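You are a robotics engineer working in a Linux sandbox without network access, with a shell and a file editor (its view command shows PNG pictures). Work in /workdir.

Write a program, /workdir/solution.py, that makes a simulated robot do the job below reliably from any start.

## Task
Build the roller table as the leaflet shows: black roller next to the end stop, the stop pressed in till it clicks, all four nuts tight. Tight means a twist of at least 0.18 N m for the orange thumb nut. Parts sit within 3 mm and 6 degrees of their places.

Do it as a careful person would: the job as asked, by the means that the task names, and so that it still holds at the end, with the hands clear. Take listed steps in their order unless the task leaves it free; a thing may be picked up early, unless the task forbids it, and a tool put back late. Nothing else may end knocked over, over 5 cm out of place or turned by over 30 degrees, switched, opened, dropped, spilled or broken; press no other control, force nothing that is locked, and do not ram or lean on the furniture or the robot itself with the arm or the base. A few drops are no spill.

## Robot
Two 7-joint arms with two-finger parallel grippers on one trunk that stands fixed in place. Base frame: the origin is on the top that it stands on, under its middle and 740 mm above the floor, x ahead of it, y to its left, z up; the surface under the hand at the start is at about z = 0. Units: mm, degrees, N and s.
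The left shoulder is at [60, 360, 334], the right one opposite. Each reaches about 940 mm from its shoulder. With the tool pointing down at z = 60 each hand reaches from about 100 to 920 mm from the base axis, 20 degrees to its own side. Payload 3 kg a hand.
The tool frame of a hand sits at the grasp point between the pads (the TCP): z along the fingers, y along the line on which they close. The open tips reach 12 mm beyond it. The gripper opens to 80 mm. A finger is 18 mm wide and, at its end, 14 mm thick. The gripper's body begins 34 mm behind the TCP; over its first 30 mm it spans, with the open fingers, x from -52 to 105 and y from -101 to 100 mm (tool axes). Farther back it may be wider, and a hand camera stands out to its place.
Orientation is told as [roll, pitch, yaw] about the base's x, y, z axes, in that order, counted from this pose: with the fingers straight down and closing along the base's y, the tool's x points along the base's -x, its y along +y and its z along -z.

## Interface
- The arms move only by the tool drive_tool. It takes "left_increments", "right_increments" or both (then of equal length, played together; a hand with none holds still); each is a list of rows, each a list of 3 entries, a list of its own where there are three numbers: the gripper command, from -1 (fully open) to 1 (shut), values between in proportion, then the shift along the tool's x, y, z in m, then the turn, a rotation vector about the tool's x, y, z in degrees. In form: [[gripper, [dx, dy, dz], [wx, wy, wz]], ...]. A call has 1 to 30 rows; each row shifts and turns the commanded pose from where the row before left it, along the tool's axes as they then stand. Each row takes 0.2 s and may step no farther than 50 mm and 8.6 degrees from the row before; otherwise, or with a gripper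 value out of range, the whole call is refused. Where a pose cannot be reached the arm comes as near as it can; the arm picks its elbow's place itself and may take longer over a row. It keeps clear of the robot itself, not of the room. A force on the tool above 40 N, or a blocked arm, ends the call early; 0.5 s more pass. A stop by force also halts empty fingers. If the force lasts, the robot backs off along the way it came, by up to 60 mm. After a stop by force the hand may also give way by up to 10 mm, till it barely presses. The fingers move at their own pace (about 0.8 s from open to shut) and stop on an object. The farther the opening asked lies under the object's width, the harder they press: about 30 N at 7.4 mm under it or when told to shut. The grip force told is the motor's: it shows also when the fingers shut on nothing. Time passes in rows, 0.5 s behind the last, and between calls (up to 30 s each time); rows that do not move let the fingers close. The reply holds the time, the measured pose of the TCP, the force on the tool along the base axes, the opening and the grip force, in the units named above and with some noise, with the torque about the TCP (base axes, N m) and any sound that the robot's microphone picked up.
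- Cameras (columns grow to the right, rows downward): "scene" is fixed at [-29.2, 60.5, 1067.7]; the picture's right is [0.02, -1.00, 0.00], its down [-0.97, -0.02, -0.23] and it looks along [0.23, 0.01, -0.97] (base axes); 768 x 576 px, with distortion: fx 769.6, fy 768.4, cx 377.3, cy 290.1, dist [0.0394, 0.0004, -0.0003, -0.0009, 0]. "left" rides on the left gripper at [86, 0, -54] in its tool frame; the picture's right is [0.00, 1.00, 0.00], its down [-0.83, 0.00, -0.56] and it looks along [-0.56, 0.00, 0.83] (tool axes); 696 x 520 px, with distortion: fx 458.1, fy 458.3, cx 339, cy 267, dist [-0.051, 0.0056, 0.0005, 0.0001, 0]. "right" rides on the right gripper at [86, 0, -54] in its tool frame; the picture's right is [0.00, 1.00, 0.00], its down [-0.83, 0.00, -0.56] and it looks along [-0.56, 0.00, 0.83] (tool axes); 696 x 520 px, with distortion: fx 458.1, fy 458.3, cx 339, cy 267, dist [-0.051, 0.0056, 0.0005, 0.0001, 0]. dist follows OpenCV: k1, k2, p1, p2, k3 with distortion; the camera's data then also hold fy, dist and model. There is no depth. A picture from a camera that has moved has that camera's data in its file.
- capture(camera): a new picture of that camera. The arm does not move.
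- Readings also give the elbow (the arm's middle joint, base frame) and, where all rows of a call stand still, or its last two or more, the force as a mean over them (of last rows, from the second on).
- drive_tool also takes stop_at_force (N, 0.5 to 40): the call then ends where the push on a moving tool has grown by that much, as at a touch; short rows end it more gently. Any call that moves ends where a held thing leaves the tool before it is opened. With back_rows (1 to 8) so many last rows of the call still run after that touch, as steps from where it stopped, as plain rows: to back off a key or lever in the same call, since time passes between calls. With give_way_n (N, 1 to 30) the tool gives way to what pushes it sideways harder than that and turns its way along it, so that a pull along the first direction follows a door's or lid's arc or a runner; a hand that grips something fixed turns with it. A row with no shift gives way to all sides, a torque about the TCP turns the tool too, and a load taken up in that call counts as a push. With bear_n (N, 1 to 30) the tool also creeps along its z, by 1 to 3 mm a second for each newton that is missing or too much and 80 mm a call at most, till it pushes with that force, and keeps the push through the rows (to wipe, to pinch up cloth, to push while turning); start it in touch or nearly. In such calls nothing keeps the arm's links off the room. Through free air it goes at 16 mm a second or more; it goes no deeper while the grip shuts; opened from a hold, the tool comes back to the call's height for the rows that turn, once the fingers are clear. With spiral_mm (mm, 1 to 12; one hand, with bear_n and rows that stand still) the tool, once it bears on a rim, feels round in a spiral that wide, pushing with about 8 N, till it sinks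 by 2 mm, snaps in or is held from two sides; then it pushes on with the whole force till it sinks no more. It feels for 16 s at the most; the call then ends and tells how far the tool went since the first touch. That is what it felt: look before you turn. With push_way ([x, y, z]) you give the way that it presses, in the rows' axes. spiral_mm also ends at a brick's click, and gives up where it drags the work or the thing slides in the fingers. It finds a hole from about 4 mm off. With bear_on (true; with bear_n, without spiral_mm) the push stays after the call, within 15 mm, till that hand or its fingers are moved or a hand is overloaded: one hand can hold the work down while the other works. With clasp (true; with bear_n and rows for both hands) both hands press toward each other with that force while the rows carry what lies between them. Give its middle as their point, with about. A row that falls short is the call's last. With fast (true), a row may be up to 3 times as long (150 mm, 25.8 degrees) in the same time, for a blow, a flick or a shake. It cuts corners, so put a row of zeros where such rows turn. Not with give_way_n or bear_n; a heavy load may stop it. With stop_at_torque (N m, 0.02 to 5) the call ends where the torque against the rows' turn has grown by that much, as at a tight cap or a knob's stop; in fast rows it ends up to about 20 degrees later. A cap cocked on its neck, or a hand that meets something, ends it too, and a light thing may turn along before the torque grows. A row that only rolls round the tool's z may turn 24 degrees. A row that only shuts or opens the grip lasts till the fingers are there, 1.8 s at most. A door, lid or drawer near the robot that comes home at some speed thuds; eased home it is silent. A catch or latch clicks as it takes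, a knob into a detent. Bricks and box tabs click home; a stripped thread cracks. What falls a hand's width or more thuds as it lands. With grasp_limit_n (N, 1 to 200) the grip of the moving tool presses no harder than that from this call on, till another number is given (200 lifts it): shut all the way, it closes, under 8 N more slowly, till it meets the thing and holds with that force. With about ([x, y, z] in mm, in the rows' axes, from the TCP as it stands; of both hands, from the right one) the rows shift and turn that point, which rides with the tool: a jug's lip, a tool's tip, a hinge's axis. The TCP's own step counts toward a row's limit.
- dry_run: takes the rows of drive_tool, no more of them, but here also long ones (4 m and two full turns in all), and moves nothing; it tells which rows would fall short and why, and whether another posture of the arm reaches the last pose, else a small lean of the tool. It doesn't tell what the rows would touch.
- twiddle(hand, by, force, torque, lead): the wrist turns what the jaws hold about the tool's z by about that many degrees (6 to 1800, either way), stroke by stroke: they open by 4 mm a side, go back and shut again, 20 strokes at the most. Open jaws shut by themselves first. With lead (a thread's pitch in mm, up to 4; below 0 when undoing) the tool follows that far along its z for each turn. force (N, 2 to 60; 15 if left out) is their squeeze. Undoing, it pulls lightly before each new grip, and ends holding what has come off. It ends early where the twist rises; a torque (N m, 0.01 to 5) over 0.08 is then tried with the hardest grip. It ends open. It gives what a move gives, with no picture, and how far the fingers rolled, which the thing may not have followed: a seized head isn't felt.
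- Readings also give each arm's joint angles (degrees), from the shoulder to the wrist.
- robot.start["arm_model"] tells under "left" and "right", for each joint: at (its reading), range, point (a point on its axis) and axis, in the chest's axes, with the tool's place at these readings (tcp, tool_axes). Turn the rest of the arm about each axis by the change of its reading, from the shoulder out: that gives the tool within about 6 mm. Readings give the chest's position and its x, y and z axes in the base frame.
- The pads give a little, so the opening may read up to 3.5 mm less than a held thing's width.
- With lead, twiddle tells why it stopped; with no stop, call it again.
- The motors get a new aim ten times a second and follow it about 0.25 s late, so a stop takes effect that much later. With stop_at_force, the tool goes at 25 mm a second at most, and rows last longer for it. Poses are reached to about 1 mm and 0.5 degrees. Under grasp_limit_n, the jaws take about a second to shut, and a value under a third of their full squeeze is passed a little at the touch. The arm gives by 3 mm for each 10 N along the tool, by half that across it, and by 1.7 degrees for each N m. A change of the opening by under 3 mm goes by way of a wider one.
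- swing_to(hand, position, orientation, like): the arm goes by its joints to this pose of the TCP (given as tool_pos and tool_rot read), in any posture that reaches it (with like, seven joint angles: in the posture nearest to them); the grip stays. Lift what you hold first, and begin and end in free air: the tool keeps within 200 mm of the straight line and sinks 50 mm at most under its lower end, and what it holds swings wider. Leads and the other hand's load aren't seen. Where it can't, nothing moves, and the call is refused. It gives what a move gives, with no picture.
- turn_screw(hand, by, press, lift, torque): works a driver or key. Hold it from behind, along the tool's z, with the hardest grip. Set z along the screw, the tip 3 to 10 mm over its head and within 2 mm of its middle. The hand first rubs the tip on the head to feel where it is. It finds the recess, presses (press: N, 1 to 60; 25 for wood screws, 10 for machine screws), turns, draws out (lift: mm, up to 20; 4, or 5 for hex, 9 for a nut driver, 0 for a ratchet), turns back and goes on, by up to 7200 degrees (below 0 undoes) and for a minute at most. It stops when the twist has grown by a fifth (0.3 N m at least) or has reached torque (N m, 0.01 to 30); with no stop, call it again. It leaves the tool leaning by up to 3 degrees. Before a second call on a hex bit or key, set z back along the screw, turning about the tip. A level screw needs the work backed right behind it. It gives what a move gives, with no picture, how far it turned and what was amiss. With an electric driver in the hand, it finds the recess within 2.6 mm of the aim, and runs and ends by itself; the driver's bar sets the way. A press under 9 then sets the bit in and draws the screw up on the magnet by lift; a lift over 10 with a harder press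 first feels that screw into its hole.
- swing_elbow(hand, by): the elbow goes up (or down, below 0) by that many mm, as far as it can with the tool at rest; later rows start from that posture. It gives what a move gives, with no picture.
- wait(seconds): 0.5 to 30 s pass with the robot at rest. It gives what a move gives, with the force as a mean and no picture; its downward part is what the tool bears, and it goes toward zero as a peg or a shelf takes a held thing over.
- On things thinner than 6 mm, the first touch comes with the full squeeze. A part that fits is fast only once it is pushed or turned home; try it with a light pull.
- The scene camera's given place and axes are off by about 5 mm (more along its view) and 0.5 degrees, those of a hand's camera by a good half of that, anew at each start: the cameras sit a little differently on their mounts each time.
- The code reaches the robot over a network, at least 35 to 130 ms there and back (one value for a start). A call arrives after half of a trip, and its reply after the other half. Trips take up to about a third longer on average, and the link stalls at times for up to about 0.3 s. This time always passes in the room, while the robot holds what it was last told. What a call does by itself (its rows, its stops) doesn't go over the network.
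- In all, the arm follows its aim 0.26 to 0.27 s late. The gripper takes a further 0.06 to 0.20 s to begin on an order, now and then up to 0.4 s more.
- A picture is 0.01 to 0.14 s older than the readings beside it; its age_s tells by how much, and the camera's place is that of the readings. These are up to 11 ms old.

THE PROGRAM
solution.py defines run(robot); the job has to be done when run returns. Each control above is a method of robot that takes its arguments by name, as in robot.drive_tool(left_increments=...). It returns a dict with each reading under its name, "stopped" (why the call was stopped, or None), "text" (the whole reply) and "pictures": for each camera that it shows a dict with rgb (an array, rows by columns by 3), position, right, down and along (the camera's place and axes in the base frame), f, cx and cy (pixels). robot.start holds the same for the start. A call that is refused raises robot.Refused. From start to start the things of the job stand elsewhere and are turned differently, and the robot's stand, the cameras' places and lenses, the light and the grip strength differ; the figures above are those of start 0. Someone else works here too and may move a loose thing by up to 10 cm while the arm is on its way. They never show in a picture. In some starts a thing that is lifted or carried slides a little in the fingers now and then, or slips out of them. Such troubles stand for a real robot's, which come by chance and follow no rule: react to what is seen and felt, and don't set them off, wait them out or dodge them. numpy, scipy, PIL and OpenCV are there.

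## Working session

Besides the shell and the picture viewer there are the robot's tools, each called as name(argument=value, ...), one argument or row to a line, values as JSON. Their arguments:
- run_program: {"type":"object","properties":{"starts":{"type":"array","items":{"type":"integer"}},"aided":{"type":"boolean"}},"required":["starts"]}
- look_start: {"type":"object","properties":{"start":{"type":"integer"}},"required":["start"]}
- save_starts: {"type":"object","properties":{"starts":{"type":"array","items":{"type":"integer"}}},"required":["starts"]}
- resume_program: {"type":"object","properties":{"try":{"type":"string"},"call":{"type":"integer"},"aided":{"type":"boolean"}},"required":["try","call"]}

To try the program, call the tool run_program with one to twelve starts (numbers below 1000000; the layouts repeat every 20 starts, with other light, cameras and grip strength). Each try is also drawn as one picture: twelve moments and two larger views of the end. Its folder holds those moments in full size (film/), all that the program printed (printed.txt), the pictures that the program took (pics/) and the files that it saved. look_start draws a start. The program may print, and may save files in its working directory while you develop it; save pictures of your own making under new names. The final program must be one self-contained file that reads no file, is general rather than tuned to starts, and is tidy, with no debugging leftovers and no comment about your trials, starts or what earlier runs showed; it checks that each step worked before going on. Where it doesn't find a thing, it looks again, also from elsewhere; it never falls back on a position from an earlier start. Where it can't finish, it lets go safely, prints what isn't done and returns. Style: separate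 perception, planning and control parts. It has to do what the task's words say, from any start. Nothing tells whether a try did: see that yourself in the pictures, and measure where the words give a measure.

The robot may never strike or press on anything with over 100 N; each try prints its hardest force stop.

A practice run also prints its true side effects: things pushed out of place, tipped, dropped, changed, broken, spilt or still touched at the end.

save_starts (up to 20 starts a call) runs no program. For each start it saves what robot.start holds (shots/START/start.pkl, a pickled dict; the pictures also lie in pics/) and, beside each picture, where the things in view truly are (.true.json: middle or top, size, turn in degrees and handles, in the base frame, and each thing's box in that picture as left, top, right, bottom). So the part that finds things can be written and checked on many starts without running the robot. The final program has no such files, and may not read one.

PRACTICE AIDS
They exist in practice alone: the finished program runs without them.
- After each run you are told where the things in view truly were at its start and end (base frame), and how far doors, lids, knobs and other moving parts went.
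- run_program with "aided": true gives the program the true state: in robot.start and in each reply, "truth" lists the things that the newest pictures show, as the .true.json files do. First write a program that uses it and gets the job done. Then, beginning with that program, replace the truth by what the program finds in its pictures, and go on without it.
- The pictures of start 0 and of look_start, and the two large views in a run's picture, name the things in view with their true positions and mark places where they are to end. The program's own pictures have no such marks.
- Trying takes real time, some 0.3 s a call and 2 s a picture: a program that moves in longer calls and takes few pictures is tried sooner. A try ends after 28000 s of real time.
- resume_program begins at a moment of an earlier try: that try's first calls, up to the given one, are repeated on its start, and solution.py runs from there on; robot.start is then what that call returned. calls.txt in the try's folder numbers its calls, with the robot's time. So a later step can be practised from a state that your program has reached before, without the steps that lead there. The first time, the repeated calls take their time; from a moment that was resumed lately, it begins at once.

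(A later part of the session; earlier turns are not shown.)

View /workdir/pics/b.png

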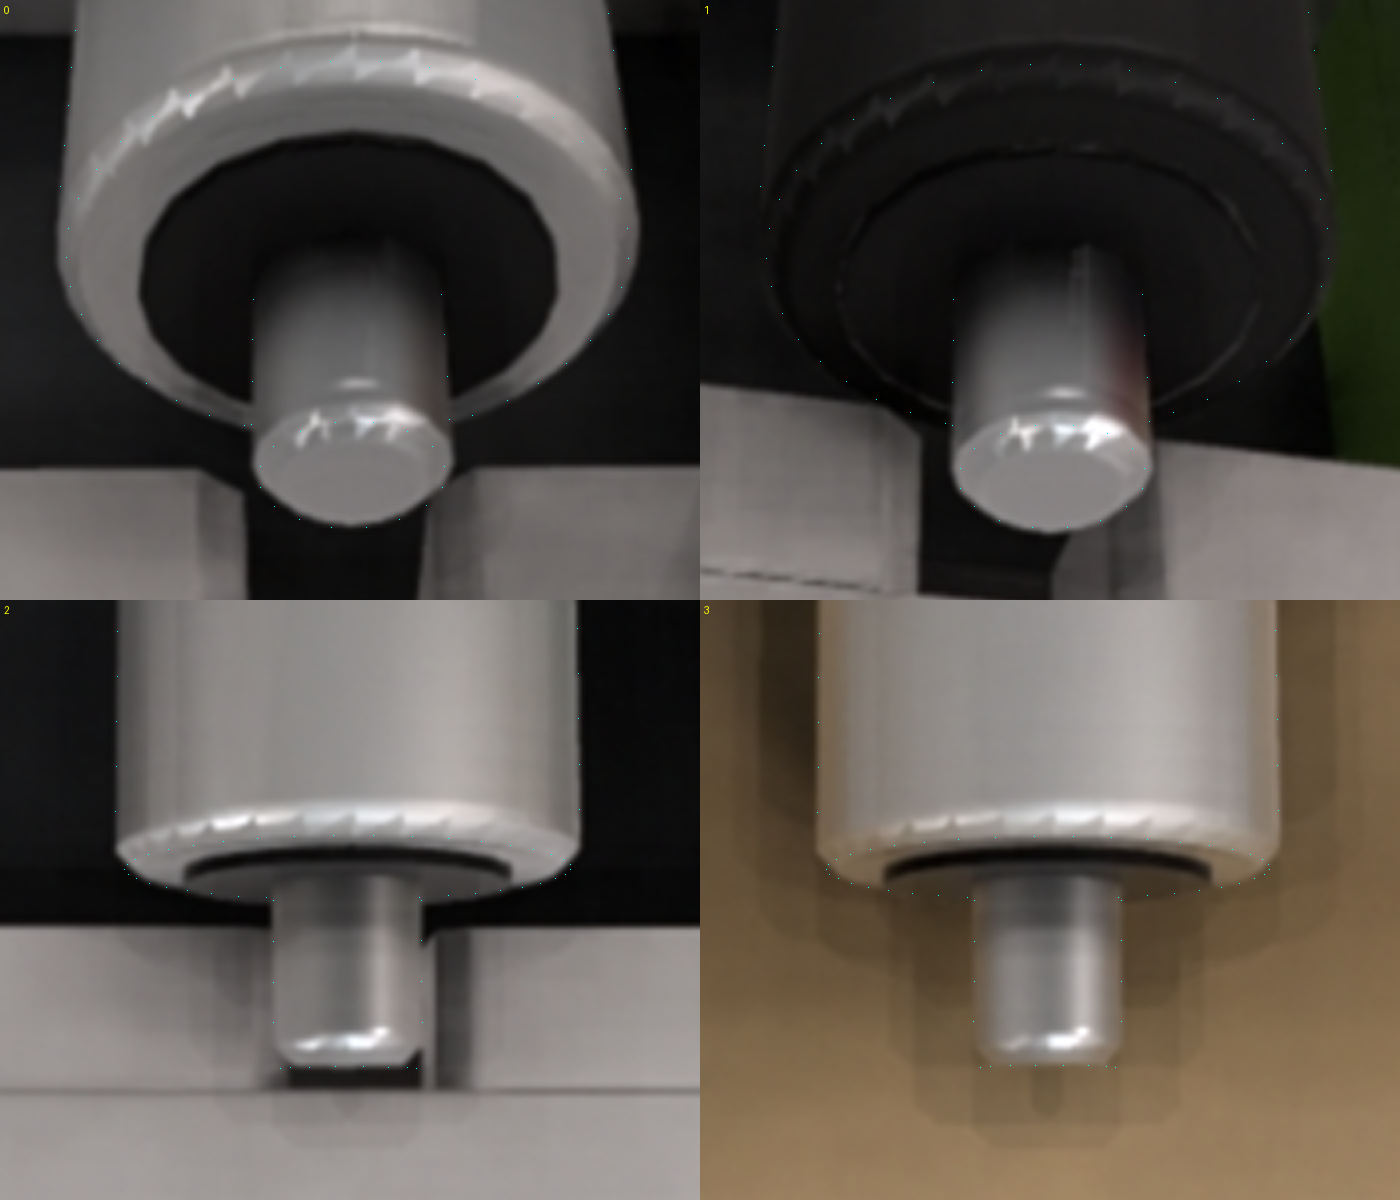

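```bash
cd /workdir && ls && wc -l src/*.py && cat src/p1_base.py src/p2_shapes.py
```

```text
cal.pkl
camu.py
dv.py
e1.py
e2.py
e3.py
ef.py
exp_head.py
geo.py
head.py
kin.py
mk.sh
mont.py
pics
pr.sh
rect.py
runs
shots
sm.py
solution.py
src
start0
t1.py
t2.py
t3.py
t4.py
t5.py
   84 src/p1_base.py
  196 src/p2_shapes.py
  368 src/p3_see.py
  648 total
"""Builds the roller table: end stop, black roller, five silver rollers, two rails, four nuts.

The file has five parts: geometry, the things' shapes, perception, planning and control,
followed by the job itself.  Lengths are in mm and angles in degrees; a pose is a 4 x 4 matrix.
"""
import itertools
from dataclasses import dataclass

import cv2
import numpy as np
from scipy import ndimage
from scipy.optimize import least_squares
from scipy.spatial.transform import Rotation

# ======================================================================================
# Geometry
# ======================================================================================

X, Y, Z = np.eye(3)
inv = np.linalg.inv
norm = np.linalg.norm


def turn(axis, degrees):
    return cv2.Rodrigues(np.radians(degrees) * np.asarray(axis, float))[0]


def pose(position=(0, 0, 0), rotation=None):
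    result = np.eye(4)
    result[:3, 3] = position
    if rotation is not None:
        result[:3, :3] = rotation
    return result


def at(x, y, z, yaw=0.0):
    return pose((x, y, z), turn(Z, yaw))


def spin(axis, degrees):
    return pose(rotation=turn(axis, degrees))


def apply(place, points):
    return np.asarray(points) @ place[:3, :3].T + place[:3, 3]


def nudged(place, change):
    """The pose shifted along and turned about its own axes by six numbers."""
    return place @ pose(change[:3], turn(change[3:], 1))


def change_between(a, b):
    """The six numbers that nudge pose a to pose b."""
    step = inv(a) @ b
    return np.r_[step[:3, 3], Rotation.from_matrix(step[:3, :3]).as_rotvec(degrees=True)]


def raised(place, height):
    return pose(height * Z) @ place


def yaw_of(place):
    return np.degrees(np.arctan2(place[1, 0], place[0, 0]))


def unit(vectors):
    return vectors / np.maximum(norm(vectors, axis=-1, keepdims=True), 1e-9)


def sights_blocked(eye, points, blocks, grow):
    """Tells for each point whether the way from the eye to it passes through a block."""
    way = points - eye
    way = np.where(np.abs(way) < 1e-9, 1e-9, way)[:, None]
    a, b = (blocks[:, 0] - grow - eye) / way, (blocks[:, 1] + grow - eye) / way
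    enter, leave = np.minimum(a, b).max(2), np.maximum(a, b).min(2)
    return ((enter < leave) & (enter < 1) & (leave > 0)).any(1)


def gaps_to(points, blocks):
    """Each point's distance from the nearest block."""
    outside = np.maximum(blocks[:, 0] - points[:, None], points[:, None] - blocks[:, 1])
    return (norm(np.maximum(outside, 0), axis=2) + np.minimum(outside.max(2), 0)).min(1)


# ======================================================================================
# Shapes.  Each thing has x along its length and z up; the fingers close along its y.
# ======================================================================================

class Shape:
    """A thing's edges, round sides and bulk, in its own axes."""

    def __init__(self, name, paint=None, rest=0.0, width=0.0):
        self.name, self.paint = name, paint
        self.rest = rest                    # height of the origin over what the thing lies on
        self.width = width                  # between the fingers
        self.edges = np.zeros((0, 4, 3))    # point, tangent and the normals of both faces
        self.blocks = np.zeros((0, 2, 3))   # lowest and highest corner
        self.drums = []                     # axis number, from, to, radius, middle
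        self.skin = np.zeros((0, 2, 3))     # point and normal where the paint shows
        self.lean = np.eye(4)               # takes points into the axes of the blocks

    def add_edge(self, points, tangents, one_face, other_face):
        rows = np.stack(np.broadcast_arrays(points, tangents, one_face, other_face), axis=1)
        self.edges = np.concatenate([self.edges, rows])

    def line(self, a, b, one_face, other_face=None, step=4.0):
        a, b = np.array(a, float), np.array(b, float)
        count = max(2, int(norm(b - a) / step))
        points = a + np.outer((np.arange(count) + 1) / (count + 1), b - a)
        self.add_edge(points, unit(b - a), one_face, one_face if other_face is None else other_face)

    def ring(self, middle, cap, radius, count=32, rim=True):
        """A circle on a flat face with normal cap; a rim can also be seen from the side."""
        first = np.roll(cap, 1)
        angles = 2 * np.pi * (np.arange(count) + 0.5) / count
        out = np.outer(np.cos(angles), first) + np.outer(np.sin(angles), np.cross(cap, first))
        self.add_edge(middle + radius * out, np.cross(cap, out), cap, out if rim else cap)

    def block(self, low, high):
        self.blocks = np.concatenate([self.blocks, [np.sort([low, high], axis=0)]])

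    def drum(self, axis, start, end, radius, middle=(0, 0, 0)):
        self.drums.append((axis, start, end, radius, np.array(middle, float)))

    def painted(self, points, normals):
        rows = np.stack(np.broadcast_arrays(np.array(points, float), normals), axis=1)
        self.skin = np.concatenate([self.skin, rows])

    def cuboid(self, half, step):
        half, axes = np.array(half, float), np.eye(3)
        self.block(-half, half)
        for i, s, t in itertools.product(range(3), (-1, 1), (-1, 1)):
            a, b = s * axes[i - 1], t * axes[i - 2]
            middle = (a + b) * half
            self.line(middle - half * axes[i], middle + half * axes[i], a, b, min(step, half[i] / 3))
            self.painted([a * half + 0.4 * b * half + k * half * axes[i] for k in (-0.5, 0, 0.5)], a)

    def outline(self, eye):
        """Points and tangents of all edges and round sides that show from the eye."""
        points, tangents, one_face, other_face = self.edges.transpose(1, 0, 2)
        sight = unit(eye - points)
        shown = np.maximum((sight * one_face).sum(1), (sight * other_face).sum(1)) > 0.1
        points, tangents = [points[shown]], [tangents[shown]]
        for axis, start, end, radius, middle in self.drums:
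            along = np.eye(3)[axis]
            away = (eye - middle) * (1 - along)
            share = radius / max(norm(away), 1e-6)
            if share < 0.6:
                steps = np.linspace(start, end, max(3, int((end - start) / 2.5)) + 2)[1:-1]
                for side in (-1, 1):
                    out = share * unit(away) + side * np.sqrt(1 - share ** 2) * np.cross(along, unit(away))
                    points.append(middle + radius * out + np.outer(steps, along))
                    tangents.append(np.tile(along, (len(steps), 1)))
        points, tangents = np.vstack(points), np.vstack(tangents)
        shown = ~self.hides(eye, points, -0.35)
        return points[shown], tangents[shown]

    def hides(self, eye, points, grow):
        """Tells for each point whether this thing, grown all round, covers it from the eye."""
        hidden = np.zeros(len(points), bool)
        if len(self.blocks):
            hidden |= sights_blocked(apply(self.lean, eye), apply(self.lean, points), self.blocks, grow)
        way = points - eye
        for axis, start, end, radius, middle in self.drums:
            across = 1 - np.eye(3)[axis]
            offset, flat = (eye - middle) * across, way * across
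            square = np.maximum((flat ** 2).sum(1), 1e-9)
            nearest = -(flat @ offset) / square
            half = np.sqrt(np.maximum(nearest ** 2 - (offset @ offset - (radius + grow) ** 2) / square, 0))
            ends = (np.array([[start - grow], [end + grow]]) - eye[axis]) / (way[:, axis] + 1e-9)
            enter, leave = np.maximum(nearest - half, ends.min(0)), np.minimum(nearest + half, ends.max(0))
            hidden |= (enter < leave) & (enter < 1) & (leave > 0)
        return hidden

    def gaps(self, points):
        """Each point's distance from the thing."""
        gaps = gaps_to(apply(self.lean, points), self.blocks) if len(self.blocks) else np.full(len(points), np.inf)
        for axis, start, end, radius, middle in self.drums:
            beside = norm((points - middle) * (1 - np.eye(3)[axis]), axis=1) - radius
            beyond = np.maximum(start - points[:, axis], points[:, axis] - end)
            outside = np.hypot(np.maximum(beside, 0), np.maximum(beyond, 0))
            gaps = np.minimum(gaps, outside + np.minimum(np.maximum(beside, beyond), 0))
        return gaps


SLOTS = (100, 60, 20, -20, -60, -100)       # along the frame, the first next to the end stop
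STUD_X, STUD_Y, STUD_TOP = 80, 44, 71
WALL_TOP, RAIL_TOP, SOCKET_X = 50, 62, 142
BOARD_TOP, CRADLE_TOP = 8, 16


def frame_shape():
    shape = Shape("frame", "green")
    shape.block((-131.5, -62.5, 0), (158.5, 62.5, 14))
    shape.block((SOCKET_X - 10.4, -27.4, 0), (SOCKET_X + 10.4, 27.4, 43))
    shape.line((-131.5, -34, 14), (-131.5, 34, 14), Z, -X)
    slots = np.sort(SLOTS)
    for s in (-1, 1):
        shape.block((-126, s * 44.6, 0), (157, s * 54, WALL_TOP))
        shape.block((-126, s * 35, 0), (157, s * 54, 37.3))
        shape.line((-126, s * 54, WALL_TOP), (157, s * 54, WALL_TOP), Z, s * Y, 6)
        shape.line((-126, s * 54, 14), (157, s * 54, 14), s * Y, step=9)
        shape.line((-126, s * 35, 14), (125, s * 35, 14), -s * Y, step=9)
        shape.line((-131.5, s * 62.5, 3), (158.5, s * 62.5, 3), s * Y, step=12)
        for a, b in zip(np.r_[-126, slots + 6.2], np.r_[slots - 6.2, 157]):
            shape.block((a, s * 35, 0), (b, s * 54, WALL_TOP))
            shape.line((a, s * 35, WALL_TOP), (b, s * 35, WALL_TOP), Z, -s * Y)
        for x in slots:
            shape.line((x - 4, s * 44.6, WALL_TOP), (x + 4, s * 44.6, WALL_TOP), Z, -s * Y)
            for k in (-1, 1):
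                shape.line((x + k * 6.2, s * 35, WALL_TOP), (x + k * 6.2, s * 44.6, WALL_TOP), Z, step=3)
                shape.line((x + k * 4.4, s * 35, 48.2), (x + k * 4.4, s * 44.6, 48.2), unit(Z - k * X), step=3)
                shape.line((x + k * 4.4, s * 35, 37.3), (x + k * 4.4, s * 35, 48.2), -s * Y, step=3)
        for k, x in ((-1, -126), (1, 157)):
            shape.line((x, s * 35, WALL_TOP), (x, s * 54, WALL_TOP), Z, k * X, 2.5)
            shape.line((x, s * 54, 14), (x, s * 54, WALL_TOP), s * Y, k * X)
            shape.line((x, s * 35, 14), (x, s * 35, WALL_TOP), -s * Y, k * X, 6)
            shape.drum(2, WALL_TOP, STUD_TOP - 1, 3, (k * STUD_X, s * STUD_Y, 0))
        shape.line((SOCKET_X + s * 10.4, -27.4, 44), (SOCKET_X + s * 10.4, 27.4, 44), Z, s * X)
        shape.line((SOCKET_X - 8, s * 27.4, 44), (SOCKET_X + 8, s * 27.4, 44), Z, s * Y)
        shape.painted([(SOCKET_X + s * 9, y, 44) for y in (-20, -10, 0, 10, 20)], Z)
    return shape


def roller_shape(paint):
    shape = Shape(paint + " roller", paint, rest=12.5, width=25)
    shape.drum(0, -32, 32, 12.5)
    for s in (-1, 1):
        shape.drum(0, *sorted((s * 32, s * 43)), 4)
        shape.ring(s * 32.6 * X, s * X, 12.0, 40)
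        shape.ring(s * 43.3 * X, s * X, 3.7, 16)
    for out in (turn(X, angle) @ Z for angle in range(0, 360, 30)):
        shape.painted([12.5 * out + x * X for x in (-24, -12, 0, 12, 24)], out)
    return shape


def stop_shape():
    shape = Shape("end stop", "pink", rest=25, width=12)
    shape.cuboid((23, 6, 25), 3)
    return shape


def rail_shape():
    shape = Shape("rail", "purple", rest=6, width=18)
    shape.cuboid((120, 9, 6), 5)
    for x, z in itertools.product((-STUD_X, STUD_X), (-1, 1)):
        shape.ring(x * X + 6 * z * Z, z * Z, 3.9, 20, rim=False)
    return shape


def nut_shape():
    shape = Shape("nut", "orange", rest=10, width=25.5)
    shape.drum(2, -5, 5, 12.8)
    shape.ring(5 * Z, Z, 12.8, 48)
    shape.ring(-5 * Z, -Z, 12.8, 48)
    shape.ring(5 * Z, Z, 3.4, 20, rim=False)
    for out in (turn(Z, angle) @ X for angle in range(0, 360, 30)):
        shape.painted([9 * out + 5 * Z], Z)
        shape.painted([12.6 * out], out)
    return shape


def leaflet_shape():
    """An A3 sheet that leans back on its stand; the origin is under the middle of its foot."""
    shape = Shape("leaflet")
    sheet = pose(4 * Z, turn(X, 60))
    shape.lean = inv(sheet)
    shape.block((-210, 0, -160), (210, 297, 0))
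    for x, low, high in ((-210, 0, 297), (210, 0, 297), (106, 47, 85), (196, 47, 85),
                         *((100.7 * column, 8, 270) for column in range(-2, 3))):
        shape.line(*apply(sheet, [(x, low, 0), (x, high, 0)]), sheet[:3, 2], step=6)
    for y, left, right in ((0, -210, 210), (139, -201, 201), (47, 106, 196), (85, 106, 196)):
        shape.line(*apply(sheet, [(left, y, 0), (right, y, 0)]), sheet[:3, 2], step=6)
    return shape


FRAME, STOP, RAIL, NUT, LEAFLET = frame_shape(), stop_shape(), rail_shape(), nut_shape(), leaflet_shape()
BLACK, SILVER = roller_shape("black"), roller_shape("silver")
```

```bash
cd /workdir && cat src/p3_see.py
```

```text
# ======================================================================================
# Perception
# ======================================================================================

CAMERA_TILT = 34.2
CAMERA_MOUNT = pose((86, 0, -54), turn(Y, -CAMERA_TILT) @ turn(Z, 90))

# Each paint under white light: hue, leeway of the hue, least and greatest saturation.  Hue and
# saturation are the angle and length of (log red/green, log blue/green).
PAINTS = {
    "green": (-108, 24, 0.35, 9),
    "pink": (14, 25, 0.45, 9),
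    "purple": (65, 25, 0.27, 9),
    "orange": (-56, 22, 0.58, 9),
    "wood": (-58, 28, 0.17, 0.8),
    "silver": (0, 180, 0, 0.24),
    "black": (0, 180, 0, 0.5),
}
BRIGHT, DARK = 130, 58      # every picture is scaled to the first; black paint stays under the second


@dataclass(eq=False)
class Thing:
    shape: Shape
    place: np.ndarray

    @property
    def middle(self):
        return self.place[:3, 3]


@dataclass
class Fit:
    place: np.ndarray
    support: float      # share of the edge points that should show and do
    count: int          # edge points that should show
    firmness: np.ndarray  # turns a change of the pose into the misfit that it would cause


class Camera:
    """What is known of one hand camera: how it sits on the tool, and what grey looks like to it."""

    def __init__(self):
        self.mount = CAMERA_MOUNT
        self.grey = None


class View:
    """One picture with the pose of the tool that took it."""

    def __init__(self, picture, camera, tool, gap):
        self.camera, self.tool = camera, tool
        self.focal = np.array([picture["f"], picture.get("fy", picture["f"])])
        self.centre = np.array([picture["cx"], picture["cy"]])
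        self.lens = np.array(picture.get("dist", np.zeros(5)), float)
        image = cv2.GaussianBlur(np.asarray(picture["rgb"], np.float32), (0, 0), 0.7)
        if camera.grey is None:
            camera.grey = np.median(image[::4, ::4].reshape(-1, 3), axis=0)
        image /= np.float32(camera.grey)
        self.image = image * np.float32(BRIGHT / np.percentile(image[::4, ::4].mean(2), 70))
        self.size = np.array(image.shape[1::-1])
        self.fingers = np.array([np.sort([np.array(low) * (1, s, 1), np.array(high) * (1, s, 1)], axis=0)
                                 for s in (-1, 1) for low, high in (
                                     ((-10, gap / 2, -14), (10, gap / 2 + 15, 12.5)),
                                     ((-12, gap / 2 + 7, -60), (12, gap / 2 + 32, -3)))])

    @property
    def place(self):
        return self.tool @ self.camera.mount

    def project(self, points):
        seen = apply(inv(self.place), points)
        x, y = (seen[:, :2] / np.maximum(seen[:, 2:], 1)).T
        k1, k2, p1, p2, k3 = self.lens
        r = np.minimum(x * x + y * y, 2)
        gain = 1 + r * (k1 + r * (k2 + r * k3))
        bent = np.c_[x * gain + 2 * p1 * x * y + p2 * (r + 2 * x * x),
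                     y * gain + 2 * p2 * x * y + p1 * (r + 2 * y * y)]
        return bent * self.focal + self.centre

    def ground(self, pixels, height):
        """Where the sights through these pixels meet the level plane at that height."""
        flat = (np.array(pixels, float).reshape(-1, 1, 2) - self.centre) / self.focal
        flat = cv2.undistortPoints(flat, np.eye(3), self.lens).reshape(-1, 2)
        ways = np.c_[flat, np.ones(len(flat))] @ self.place[:3, :3].T
        eye = self.place[:3, 3]
        return eye + ways * ((height - eye[2]) / np.minimum(ways[:, 2:], -0.05))

    def shows(self, points, others=()):
        """Tells for each point whether it is in the picture and not behind a finger or a thing."""
        pixels, eye = self.project(points), self.place[:3, 3]
        shown = (pixels > 5).all(1) & (pixels < self.size - 6).all(1)
        shown &= (points - eye) @ self.place[:3, 2] > 20
        shown &= ~sights_blocked(self.camera.mount[:3, 3], apply(inv(self.tool), points), self.fingers, 1.0)
        for thing in others:
            back = inv(thing.place)
            shown[shown] &= ~thing.shape.hides(apply(back, eye), apply(back, points[shown]), 1.0)
        return shown

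    def colours(self, pixels):
        pixels = np.float32(pixels)
        return cv2.remap(self.image, pixels[..., 0], pixels[..., 1], cv2.INTER_CUBIC,
                         borderMode=cv2.BORDER_REPLICATE)


def has_paint(colours, paint, vivid=1.0):
    red, green, blue = np.moveaxis(np.log(np.maximum(colours, 0) + 3), -1, 0)
    hue, leeway, least, most = PAINTS[paint]
    chroma = (red - green + 1j * (blue - green)) * np.exp(-1j * np.radians(hue))
    good = (np.abs(np.angle(chroma, deg=True)) <= leeway) & (least * vivid <= abs(chroma)) & (abs(chroma) < most)
    if paint == "black":
        return good & (colours.mean(-1) < DARK)
    return good & (colours.max(-1) > (DARK if paint == "silver" else 20))


def paint_share(thing, view, others=()):
    """The share of the thing's visible skin that has its paint; None if too little shows."""
    points = apply(thing.place, thing.shape.skin[:, 0])
    normals = thing.shape.skin[:, 1] @ thing.place[:3, :3].T
    shown = ((unit(view.place[:3, 3] - points) * normals).sum(1) > 0.4) & view.shows(points, others)
    if shown.sum() < 3:
        return None
    return has_paint(view.colours(view.project(points[shown])[None]), thing.shape.paint).mean()


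class EdgeScan:
    """The picture's edges across the outline that a thing would have at a guessed pose."""

    def __init__(self, shape, place, view, others, spread, extra):
        points, tangents = shape.outline(apply(inv(place), view.place[:3, 3]))
        shown = view.shows(apply(place, points), others)
        points, tangents = points[shown], tangents[shown]
        pixels = view.project(apply(place, points))
        along = view.project(apply(place, points + 0.1 * tangents)) - pixels
        long_enough = norm(along, axis=1) > 0.02
        self.points, self.pixels, along = points[long_enough], pixels[long_enough], unit(along[long_enough])
        self.view, self.place, self.across = view, place, np.c_[-along[:, 1], along[:, 0]]
        self.slopes = np.stack([self.moved(nudged(place, 0.01 * d)) / 0.01 for d in np.eye(6)], axis=1)
        reach = min(60, np.ceil((np.abs(self.slopes) @ spread).max(initial=0) + extra))
        self.offsets = np.arange(-reach - 1, reach + 1.1, 0.5)
        self.peaks = self.fine = np.zeros((0, len(self.offsets)))
        if len(self.points):
            line = self.pixels[:, None] + self.offsets[:, None] * self.across[:, None]
            profile = sum(view.colours(line + k * along[:, None]) for k in (-2, 0, 2)) / 3
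            steep = norm(np.gradient(profile, axis=1), axis=2) * 2
            steep *= np.sqrt(120 / (np.abs(profile).mean(2) + 20))
            before, after = np.roll(steep, 1, axis=1), np.roll(steep, -1, axis=1)
            peak = (steep >= before) & (steep > after)
            peak[:, :2] = peak[:, -2:] = False
            self.peaks = np.where(peak, steep ** 2 / (steep ** 2 + 5.0 ** 2), 0)
            self.fine = self.offsets + 0.25 * (before - after) / np.minimum(before - 2 * steep + after, -1e-6)
            self.steep = np.where(peak, steep, 0)

    def moved(self, place):
        """How far each outline point moves across its edge if the thing is at that pose."""
        return ((self.view.project(apply(place, self.points)) - self.pixels) * self.across).sum(1)

    def votes(self, changes, blur):
        """How much edge lies under the outline after each of these changes of pose."""
        if not len(self.points):
            return np.zeros(len(changes))
        steps = np.arange(-int(2 * blur), int(2 * blur) + 1)
        near = ndimage.grey_dilation(self.peaks, structure=-(steps[None] / (2.0 * blur)) ** 2)
        near = np.maximum(near, 0)
        near[:, [0, -1]] = 0
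        column = np.rint(2 * (changes @ self.slopes.T - self.offsets[0])).astype(int)
        return near[np.arange(len(near)), np.clip(column, 0, near.shape[1] - 1)].sum(1)

    def matches(self, width):
        """Offset and weight of the edge that best belongs to each outline point."""
        if not len(self.points):
            return np.zeros(0), np.zeros(0)
        rows = np.arange(len(self.points))
        best = (np.sqrt(self.steep) * np.exp(-0.5 * (self.offsets / width) ** 2)).argmax(1)
        offsets = self.fine[rows, best]
        return offsets, self.peaks[rows, best] / (1 + (offsets / (0.5 * width)) ** 2)


def coarse_fit(shape, guess, views, spread, others=(), least=8):
    """The pose on a grid round the guess whose outline meets the most edges, and their share."""
    scans = [EdgeScan(shape, guess, view, others, spread, 3) for view in views]
    slopes = np.vstack([scan.slopes for scan in scans])
    if len(slopes) < least:
        return guess, 0.0
    travel = np.percentile(np.abs(slopes), 85, axis=0) * spread
    blur = 1.5
    while np.prod(2 * np.rint(travel / blur) + 1) > 3000:
        blur *= 1.2
    grids = [np.linspace(-s, s, 2 * int(n) + 1) if n else [0] for s, n in zip(spread, np.rint(travel / blur))]
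    changes = np.array(list(itertools.product(*grids)))
    share = sum(scan.votes(changes, blur) for scan in scans) / len(slopes)
    best = np.argmax(share - 0.02 * ((changes / np.maximum(spread, 1e-6)) ** 2).sum(1))
    return nudged(guess, changes[best]), share[best]


def fit(shape, guess, views, spread, others=()):
    """Lays the shape's outline on the pictures' edges.

    spread tells how far the thing may be from the guess, along and about its own axes.
    """
    spread = np.array(spread, float)
    place, _ = coarse_fit(shape, guess, views, spread, others)
    trust = np.diag(0.6 / np.maximum(spread, 1e-4))
    for width in (2.5, 1.8, 1.3, 1.3):
        scans = [EdgeScan(shape, place, view, others, 0 * spread, 2 * width) for view in views]
        offsets, weights = np.hstack([scan.matches(width) for scan in scans])
        root = np.sqrt(weights)
        rows = np.vstack([np.vstack([scan.slopes for scan in scans]) * root[:, None], trust])
        wanted = np.r_[offsets * root, trust @ change_between(place, guess)]
        place = nudged(place, np.linalg.lstsq(rows, wanted, rcond=None)[0])
    support = np.mean(weights > 0.25) if len(weights) else 0.0
    return Fit(place, support, len(weights), np.linalg.cholesky(rows.T @ rows).T)


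def best_fit(shape, guesses, views, spread, others=(), least=20):
    """The best fit from several guesses, of which at least so many edge points must show."""
    spread = np.array(spread, float)
    rough = sorted((coarse_fit(shape, guess, views, spread, others, least) for guess in guesses),
                   key=lambda result: -result[1])
    return max((fit(shape, place, views, spread / 2, others) for place, _ in rough[:3]),
               key=lambda result: result.support * (result.count >= least))


def calibrate(camera, views, frame):
    """Works out how the camera sits on the tool from several views of the frame.

    Returns the frame's pose, or None if the views do not agree on it.
    """
    for spread in ((8, 8, 6, 0.6, 0.6, 1.5), (1.5, 1.5, 1.5, 0.3, 0.3, 0.4)):
        fits = [(view, fit(FRAME, frame, [view], spread)) for view in views]
        seen = [(view.tool, inv(view.place) @ f.place, f.firmness) for view, f in fits if f.support > 0.55]
        if len(seen) < 3:
            return None

        def unpack(values):
            return nudged(CAMERA_MOUNT, values[:6]), at(values[6], values[7], 0, values[8])

        def misfit(values):
            mount, place = unpack(values)
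            return np.concatenate([firmness @ change_between(tool @ mount @ relative, place)
                                   for tool, relative, firmness in seen] + [values[:6] / (8, 8, 8, 1, 1, 1)])

        camera.mount, frame = unpack(least_squares(misfit, np.r_[np.zeros(6), frame[:2, 3], yaw_of(frame)]).x)
    return frame if fit(FRAME, frame, views, (0.3, 0.3, 0, 0, 0, 0.1)).support > 0.6 else None


def blobs(view, paint, height, least, most):
    """Patches of a paint with an area between least and most, as points on a level plane."""
    pixel_area = ((view.place[2, 3] - height) / view.focal[0]) ** 2
    patches = []
    for vivid in (1.0, 1.5):
        mask = cv2.morphologyEx(np.uint8(has_paint(view.image, paint, vivid)), cv2.MORPH_OPEN, np.ones((3, 3)))
        count, labels, stats, _ = cv2.connectedComponentsWithStats(mask)
        patches += [view.ground(np.argwhere(labels == label)[::3, ::-1], height) for label in range(1, count)
                    if least < stats[label, cv2.CC_STAT_AREA] * pixel_area < most]
    return patches


def ground_edges(view, height, yaw, cell=2.0):
    """Edge strength across and along the direction yaw, on a grid over a level plane."""
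    middle = view.ground([view.centre], height)[0]
    steps = np.arange(-1, 1, cell / (0.85 * norm(view.place[:3, 3] - middle))) * 0.85 * norm(view.place[:3, 3] - middle)
    grid = apply(at(*middle, yaw), np.stack(np.meshgrid(steps, steps, [0]), axis=-1)[:, :, 0])
    pixels = view.project(grid.reshape(-1, 3)).reshape(*grid.shape[:2], 2)
    flat = view.colours(pixels) * (pixels > 0).all(2, keepdims=True) * (pixels < view.size).all(2, keepdims=True)
    inside = ndimage.minimum_filter(flat.sum(2) > 0, 3)
    across, along = (norm(slope, axis=2) * inside for slope in np.gradient(flat, axis=(0, 1)))
    return grid, [np.maximum(a - b, 0) / (a + 6) for a, b in ((across, along), (along, across))]


def strongest(scores, grid, yaw, apart):
    """The local peaks of a score over a ground grid, as (score, pose)."""
    peaks = np.argwhere((scores == ndimage.maximum_filter(scores, apart)) & (scores > 0.2))
    return [(scores[i, j], at(*grid[i, j, :2], 0, yaw)) for i, j in peaks]


def distinct(seeds, apart, most):
    """The best-scoring poses that lie well apart."""
    kept = []
    for _, place in sorted(seeds, key=lambda seed: -seed[0]):
        if len(kept) < most and all(norm(place[:3, 3] - other[:3, 3]) > apart for other in kept):
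            kept.append(place)
    return kept


def roller_seeds(view):
    """Places where two edges run side by side, a roller's width apart, between two ends."""
    seeds = []
    for yaw in range(0, 180, 9):
        grid, (across, along) = ground_edges(view, 19, yaw)
        sides = ndimage.uniform_filter1d(ndimage.maximum_filter1d(across, 3, axis=0), 29, axis=1)
        ends = ndimage.uniform_filter1d(ndimage.maximum_filter1d(along, 3, axis=1), 11, axis=0)
        sides = np.minimum(np.roll(sides, 7, axis=0), np.roll(sides, -7, axis=0))
        ends = np.minimum(np.roll(ends, 17, axis=1), np.roll(ends, -17, axis=1))
        seeds += strongest(np.sqrt(np.maximum(sides * ends, 0)), grid, yaw, 9)
    return distinct(seeds, 14, 40)


def level_under(view, shape, place, others):
    """The height of what a thing lies on: a board if there is wood round it, else the table."""
    length = np.abs(shape.edges[:, 0, 0]).max()
    ring = np.array([(x * length, y * (shape.width / 2 + 7), 0) for x in np.linspace(-0.8, 0.8, 7) for y in (-1, 1)])
    ring = apply(at(*place[:2, 3], BOARD_TOP, yaw_of(place)), ring)
    ring = ring[view.shows(ring, [*others, Thing(shape, place)])]
    on_board = len(ring) and has_paint(view.colours(view.project(ring)[None]), "wood").mean() > 0.3
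    return BOARD_TOP if on_board else 0


def confirmed(shape, result, view, others):
    """The thing, if the fit's edges and the paint inside them bear it out."""
    thing = Thing(shape, result.place)
    share = paint_share(thing, view, others)
    return thing if result.count >= 25 and result.support > 0.55 and share is not None and share > 0.5 else None


def find_parts(view, shape, others):
    """All loose parts of one shape that the view shows, apart from the known other things."""
    if shape in (BLACK, SILVER):
        seeds = [[place] for place in roller_seeds(view)]
    else:
        seeds = []
        for points in blobs(view, shape.paint, BOARD_TOP + 1.3 * shape.rest, 150, 2500 if shape is NUT else 12000):
            centre, sides, yaw = cv2.minAreaRect(np.float32(points[:, :2]))
            yaws = {RAIL: [yaw + 90 * (sides[0] < sides[1])], STOP: range(0, 180, 15), NUT: [0]}[shape]
            seeds.append([at(*centre, 0, yaw) for yaw in yaws])
    found = []
    for guesses in seeds:
        middle = raised(guesses[0], BOARD_TOP + shape.rest)
        known = [*others, *found]
        if not view.shows(middle[None, :3, 3], known)[0] or clearance(middle[None, :3, 3], known) < 8:
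            continue
        height = level_under(view, shape, middle, known) + shape.rest
        spread = (8, 8, 0, 0, 0, {NUT: 0, RAIL: 2}.get(shape, 8))
        thing = confirmed(shape, best_fit(shape, [raised(g, height) for g in guesses], [view], spread, known),
                          view, known)
        if thing and clearance(thing.middle[None], known) > 8:
            found.append(thing)
    return found


def find_frame(view, others=()):
    """The frame's pose, searched for round every green patch that could be its socket."""
    fits = [best_fit(FRAME, [at(*points.mean(0)[:2], 0, yaw) @ pose(-SOCKET_X * X) for yaw in range(0, 360, 6)],
                     [view], (12, 14, 0, 0, 0, 3), others, least=150)
            for points in blobs(view, "green", 36, 300, 6000)]
    fits = [fit(FRAME, f.place, [view], (3, 3, 5, 0, 0, 0.5), others) for f in fits if f.count > 100]
    best = max(fits, key=lambda f: f.support * f.count, default=None)
    return at(*best.place[:2, 3], 0, yaw_of(best.place)) if best and best.support > 0.5 else None


def find_leaflet(views, others):
    """The leaflet, searched for along the longest straight edges on the table."""
    seeds = []
    for view, yaw in itertools.product(views, range(-135, -44, 3)):
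        grid, (across, _) = ground_edges(view, 4, yaw, 3.0)
        seeds += strongest(ndimage.uniform_filter1d(ndimage.maximum_filter1d(across, 2, axis=0), 70, axis=1),
                           grid, yaw, (7, 70))
    seeds = [seed for seed in seeds if clearance(raised(seed[1], 10)[None, :3, 3], others) > 30]
    guesses = [place @ pose(slide * X) for place in distinct(seeds, 50, 14) for slide in range(-180, 181, 60)]
    result = best_fit(LEAFLET, guesses, views, (32, 8, 0, 0, 0, 3), others, least=90) if guesses else None
    return Thing(LEAFLET, result.place) if result and result.count > 90 and result.support > 0.5 else None


def clearance(points, things):
    """The least distance of any of the points from any of the things."""
    return min((thing.shape.gaps(apply(inv(thing.place), points)).min() for thing in things), default=np.inf)
```

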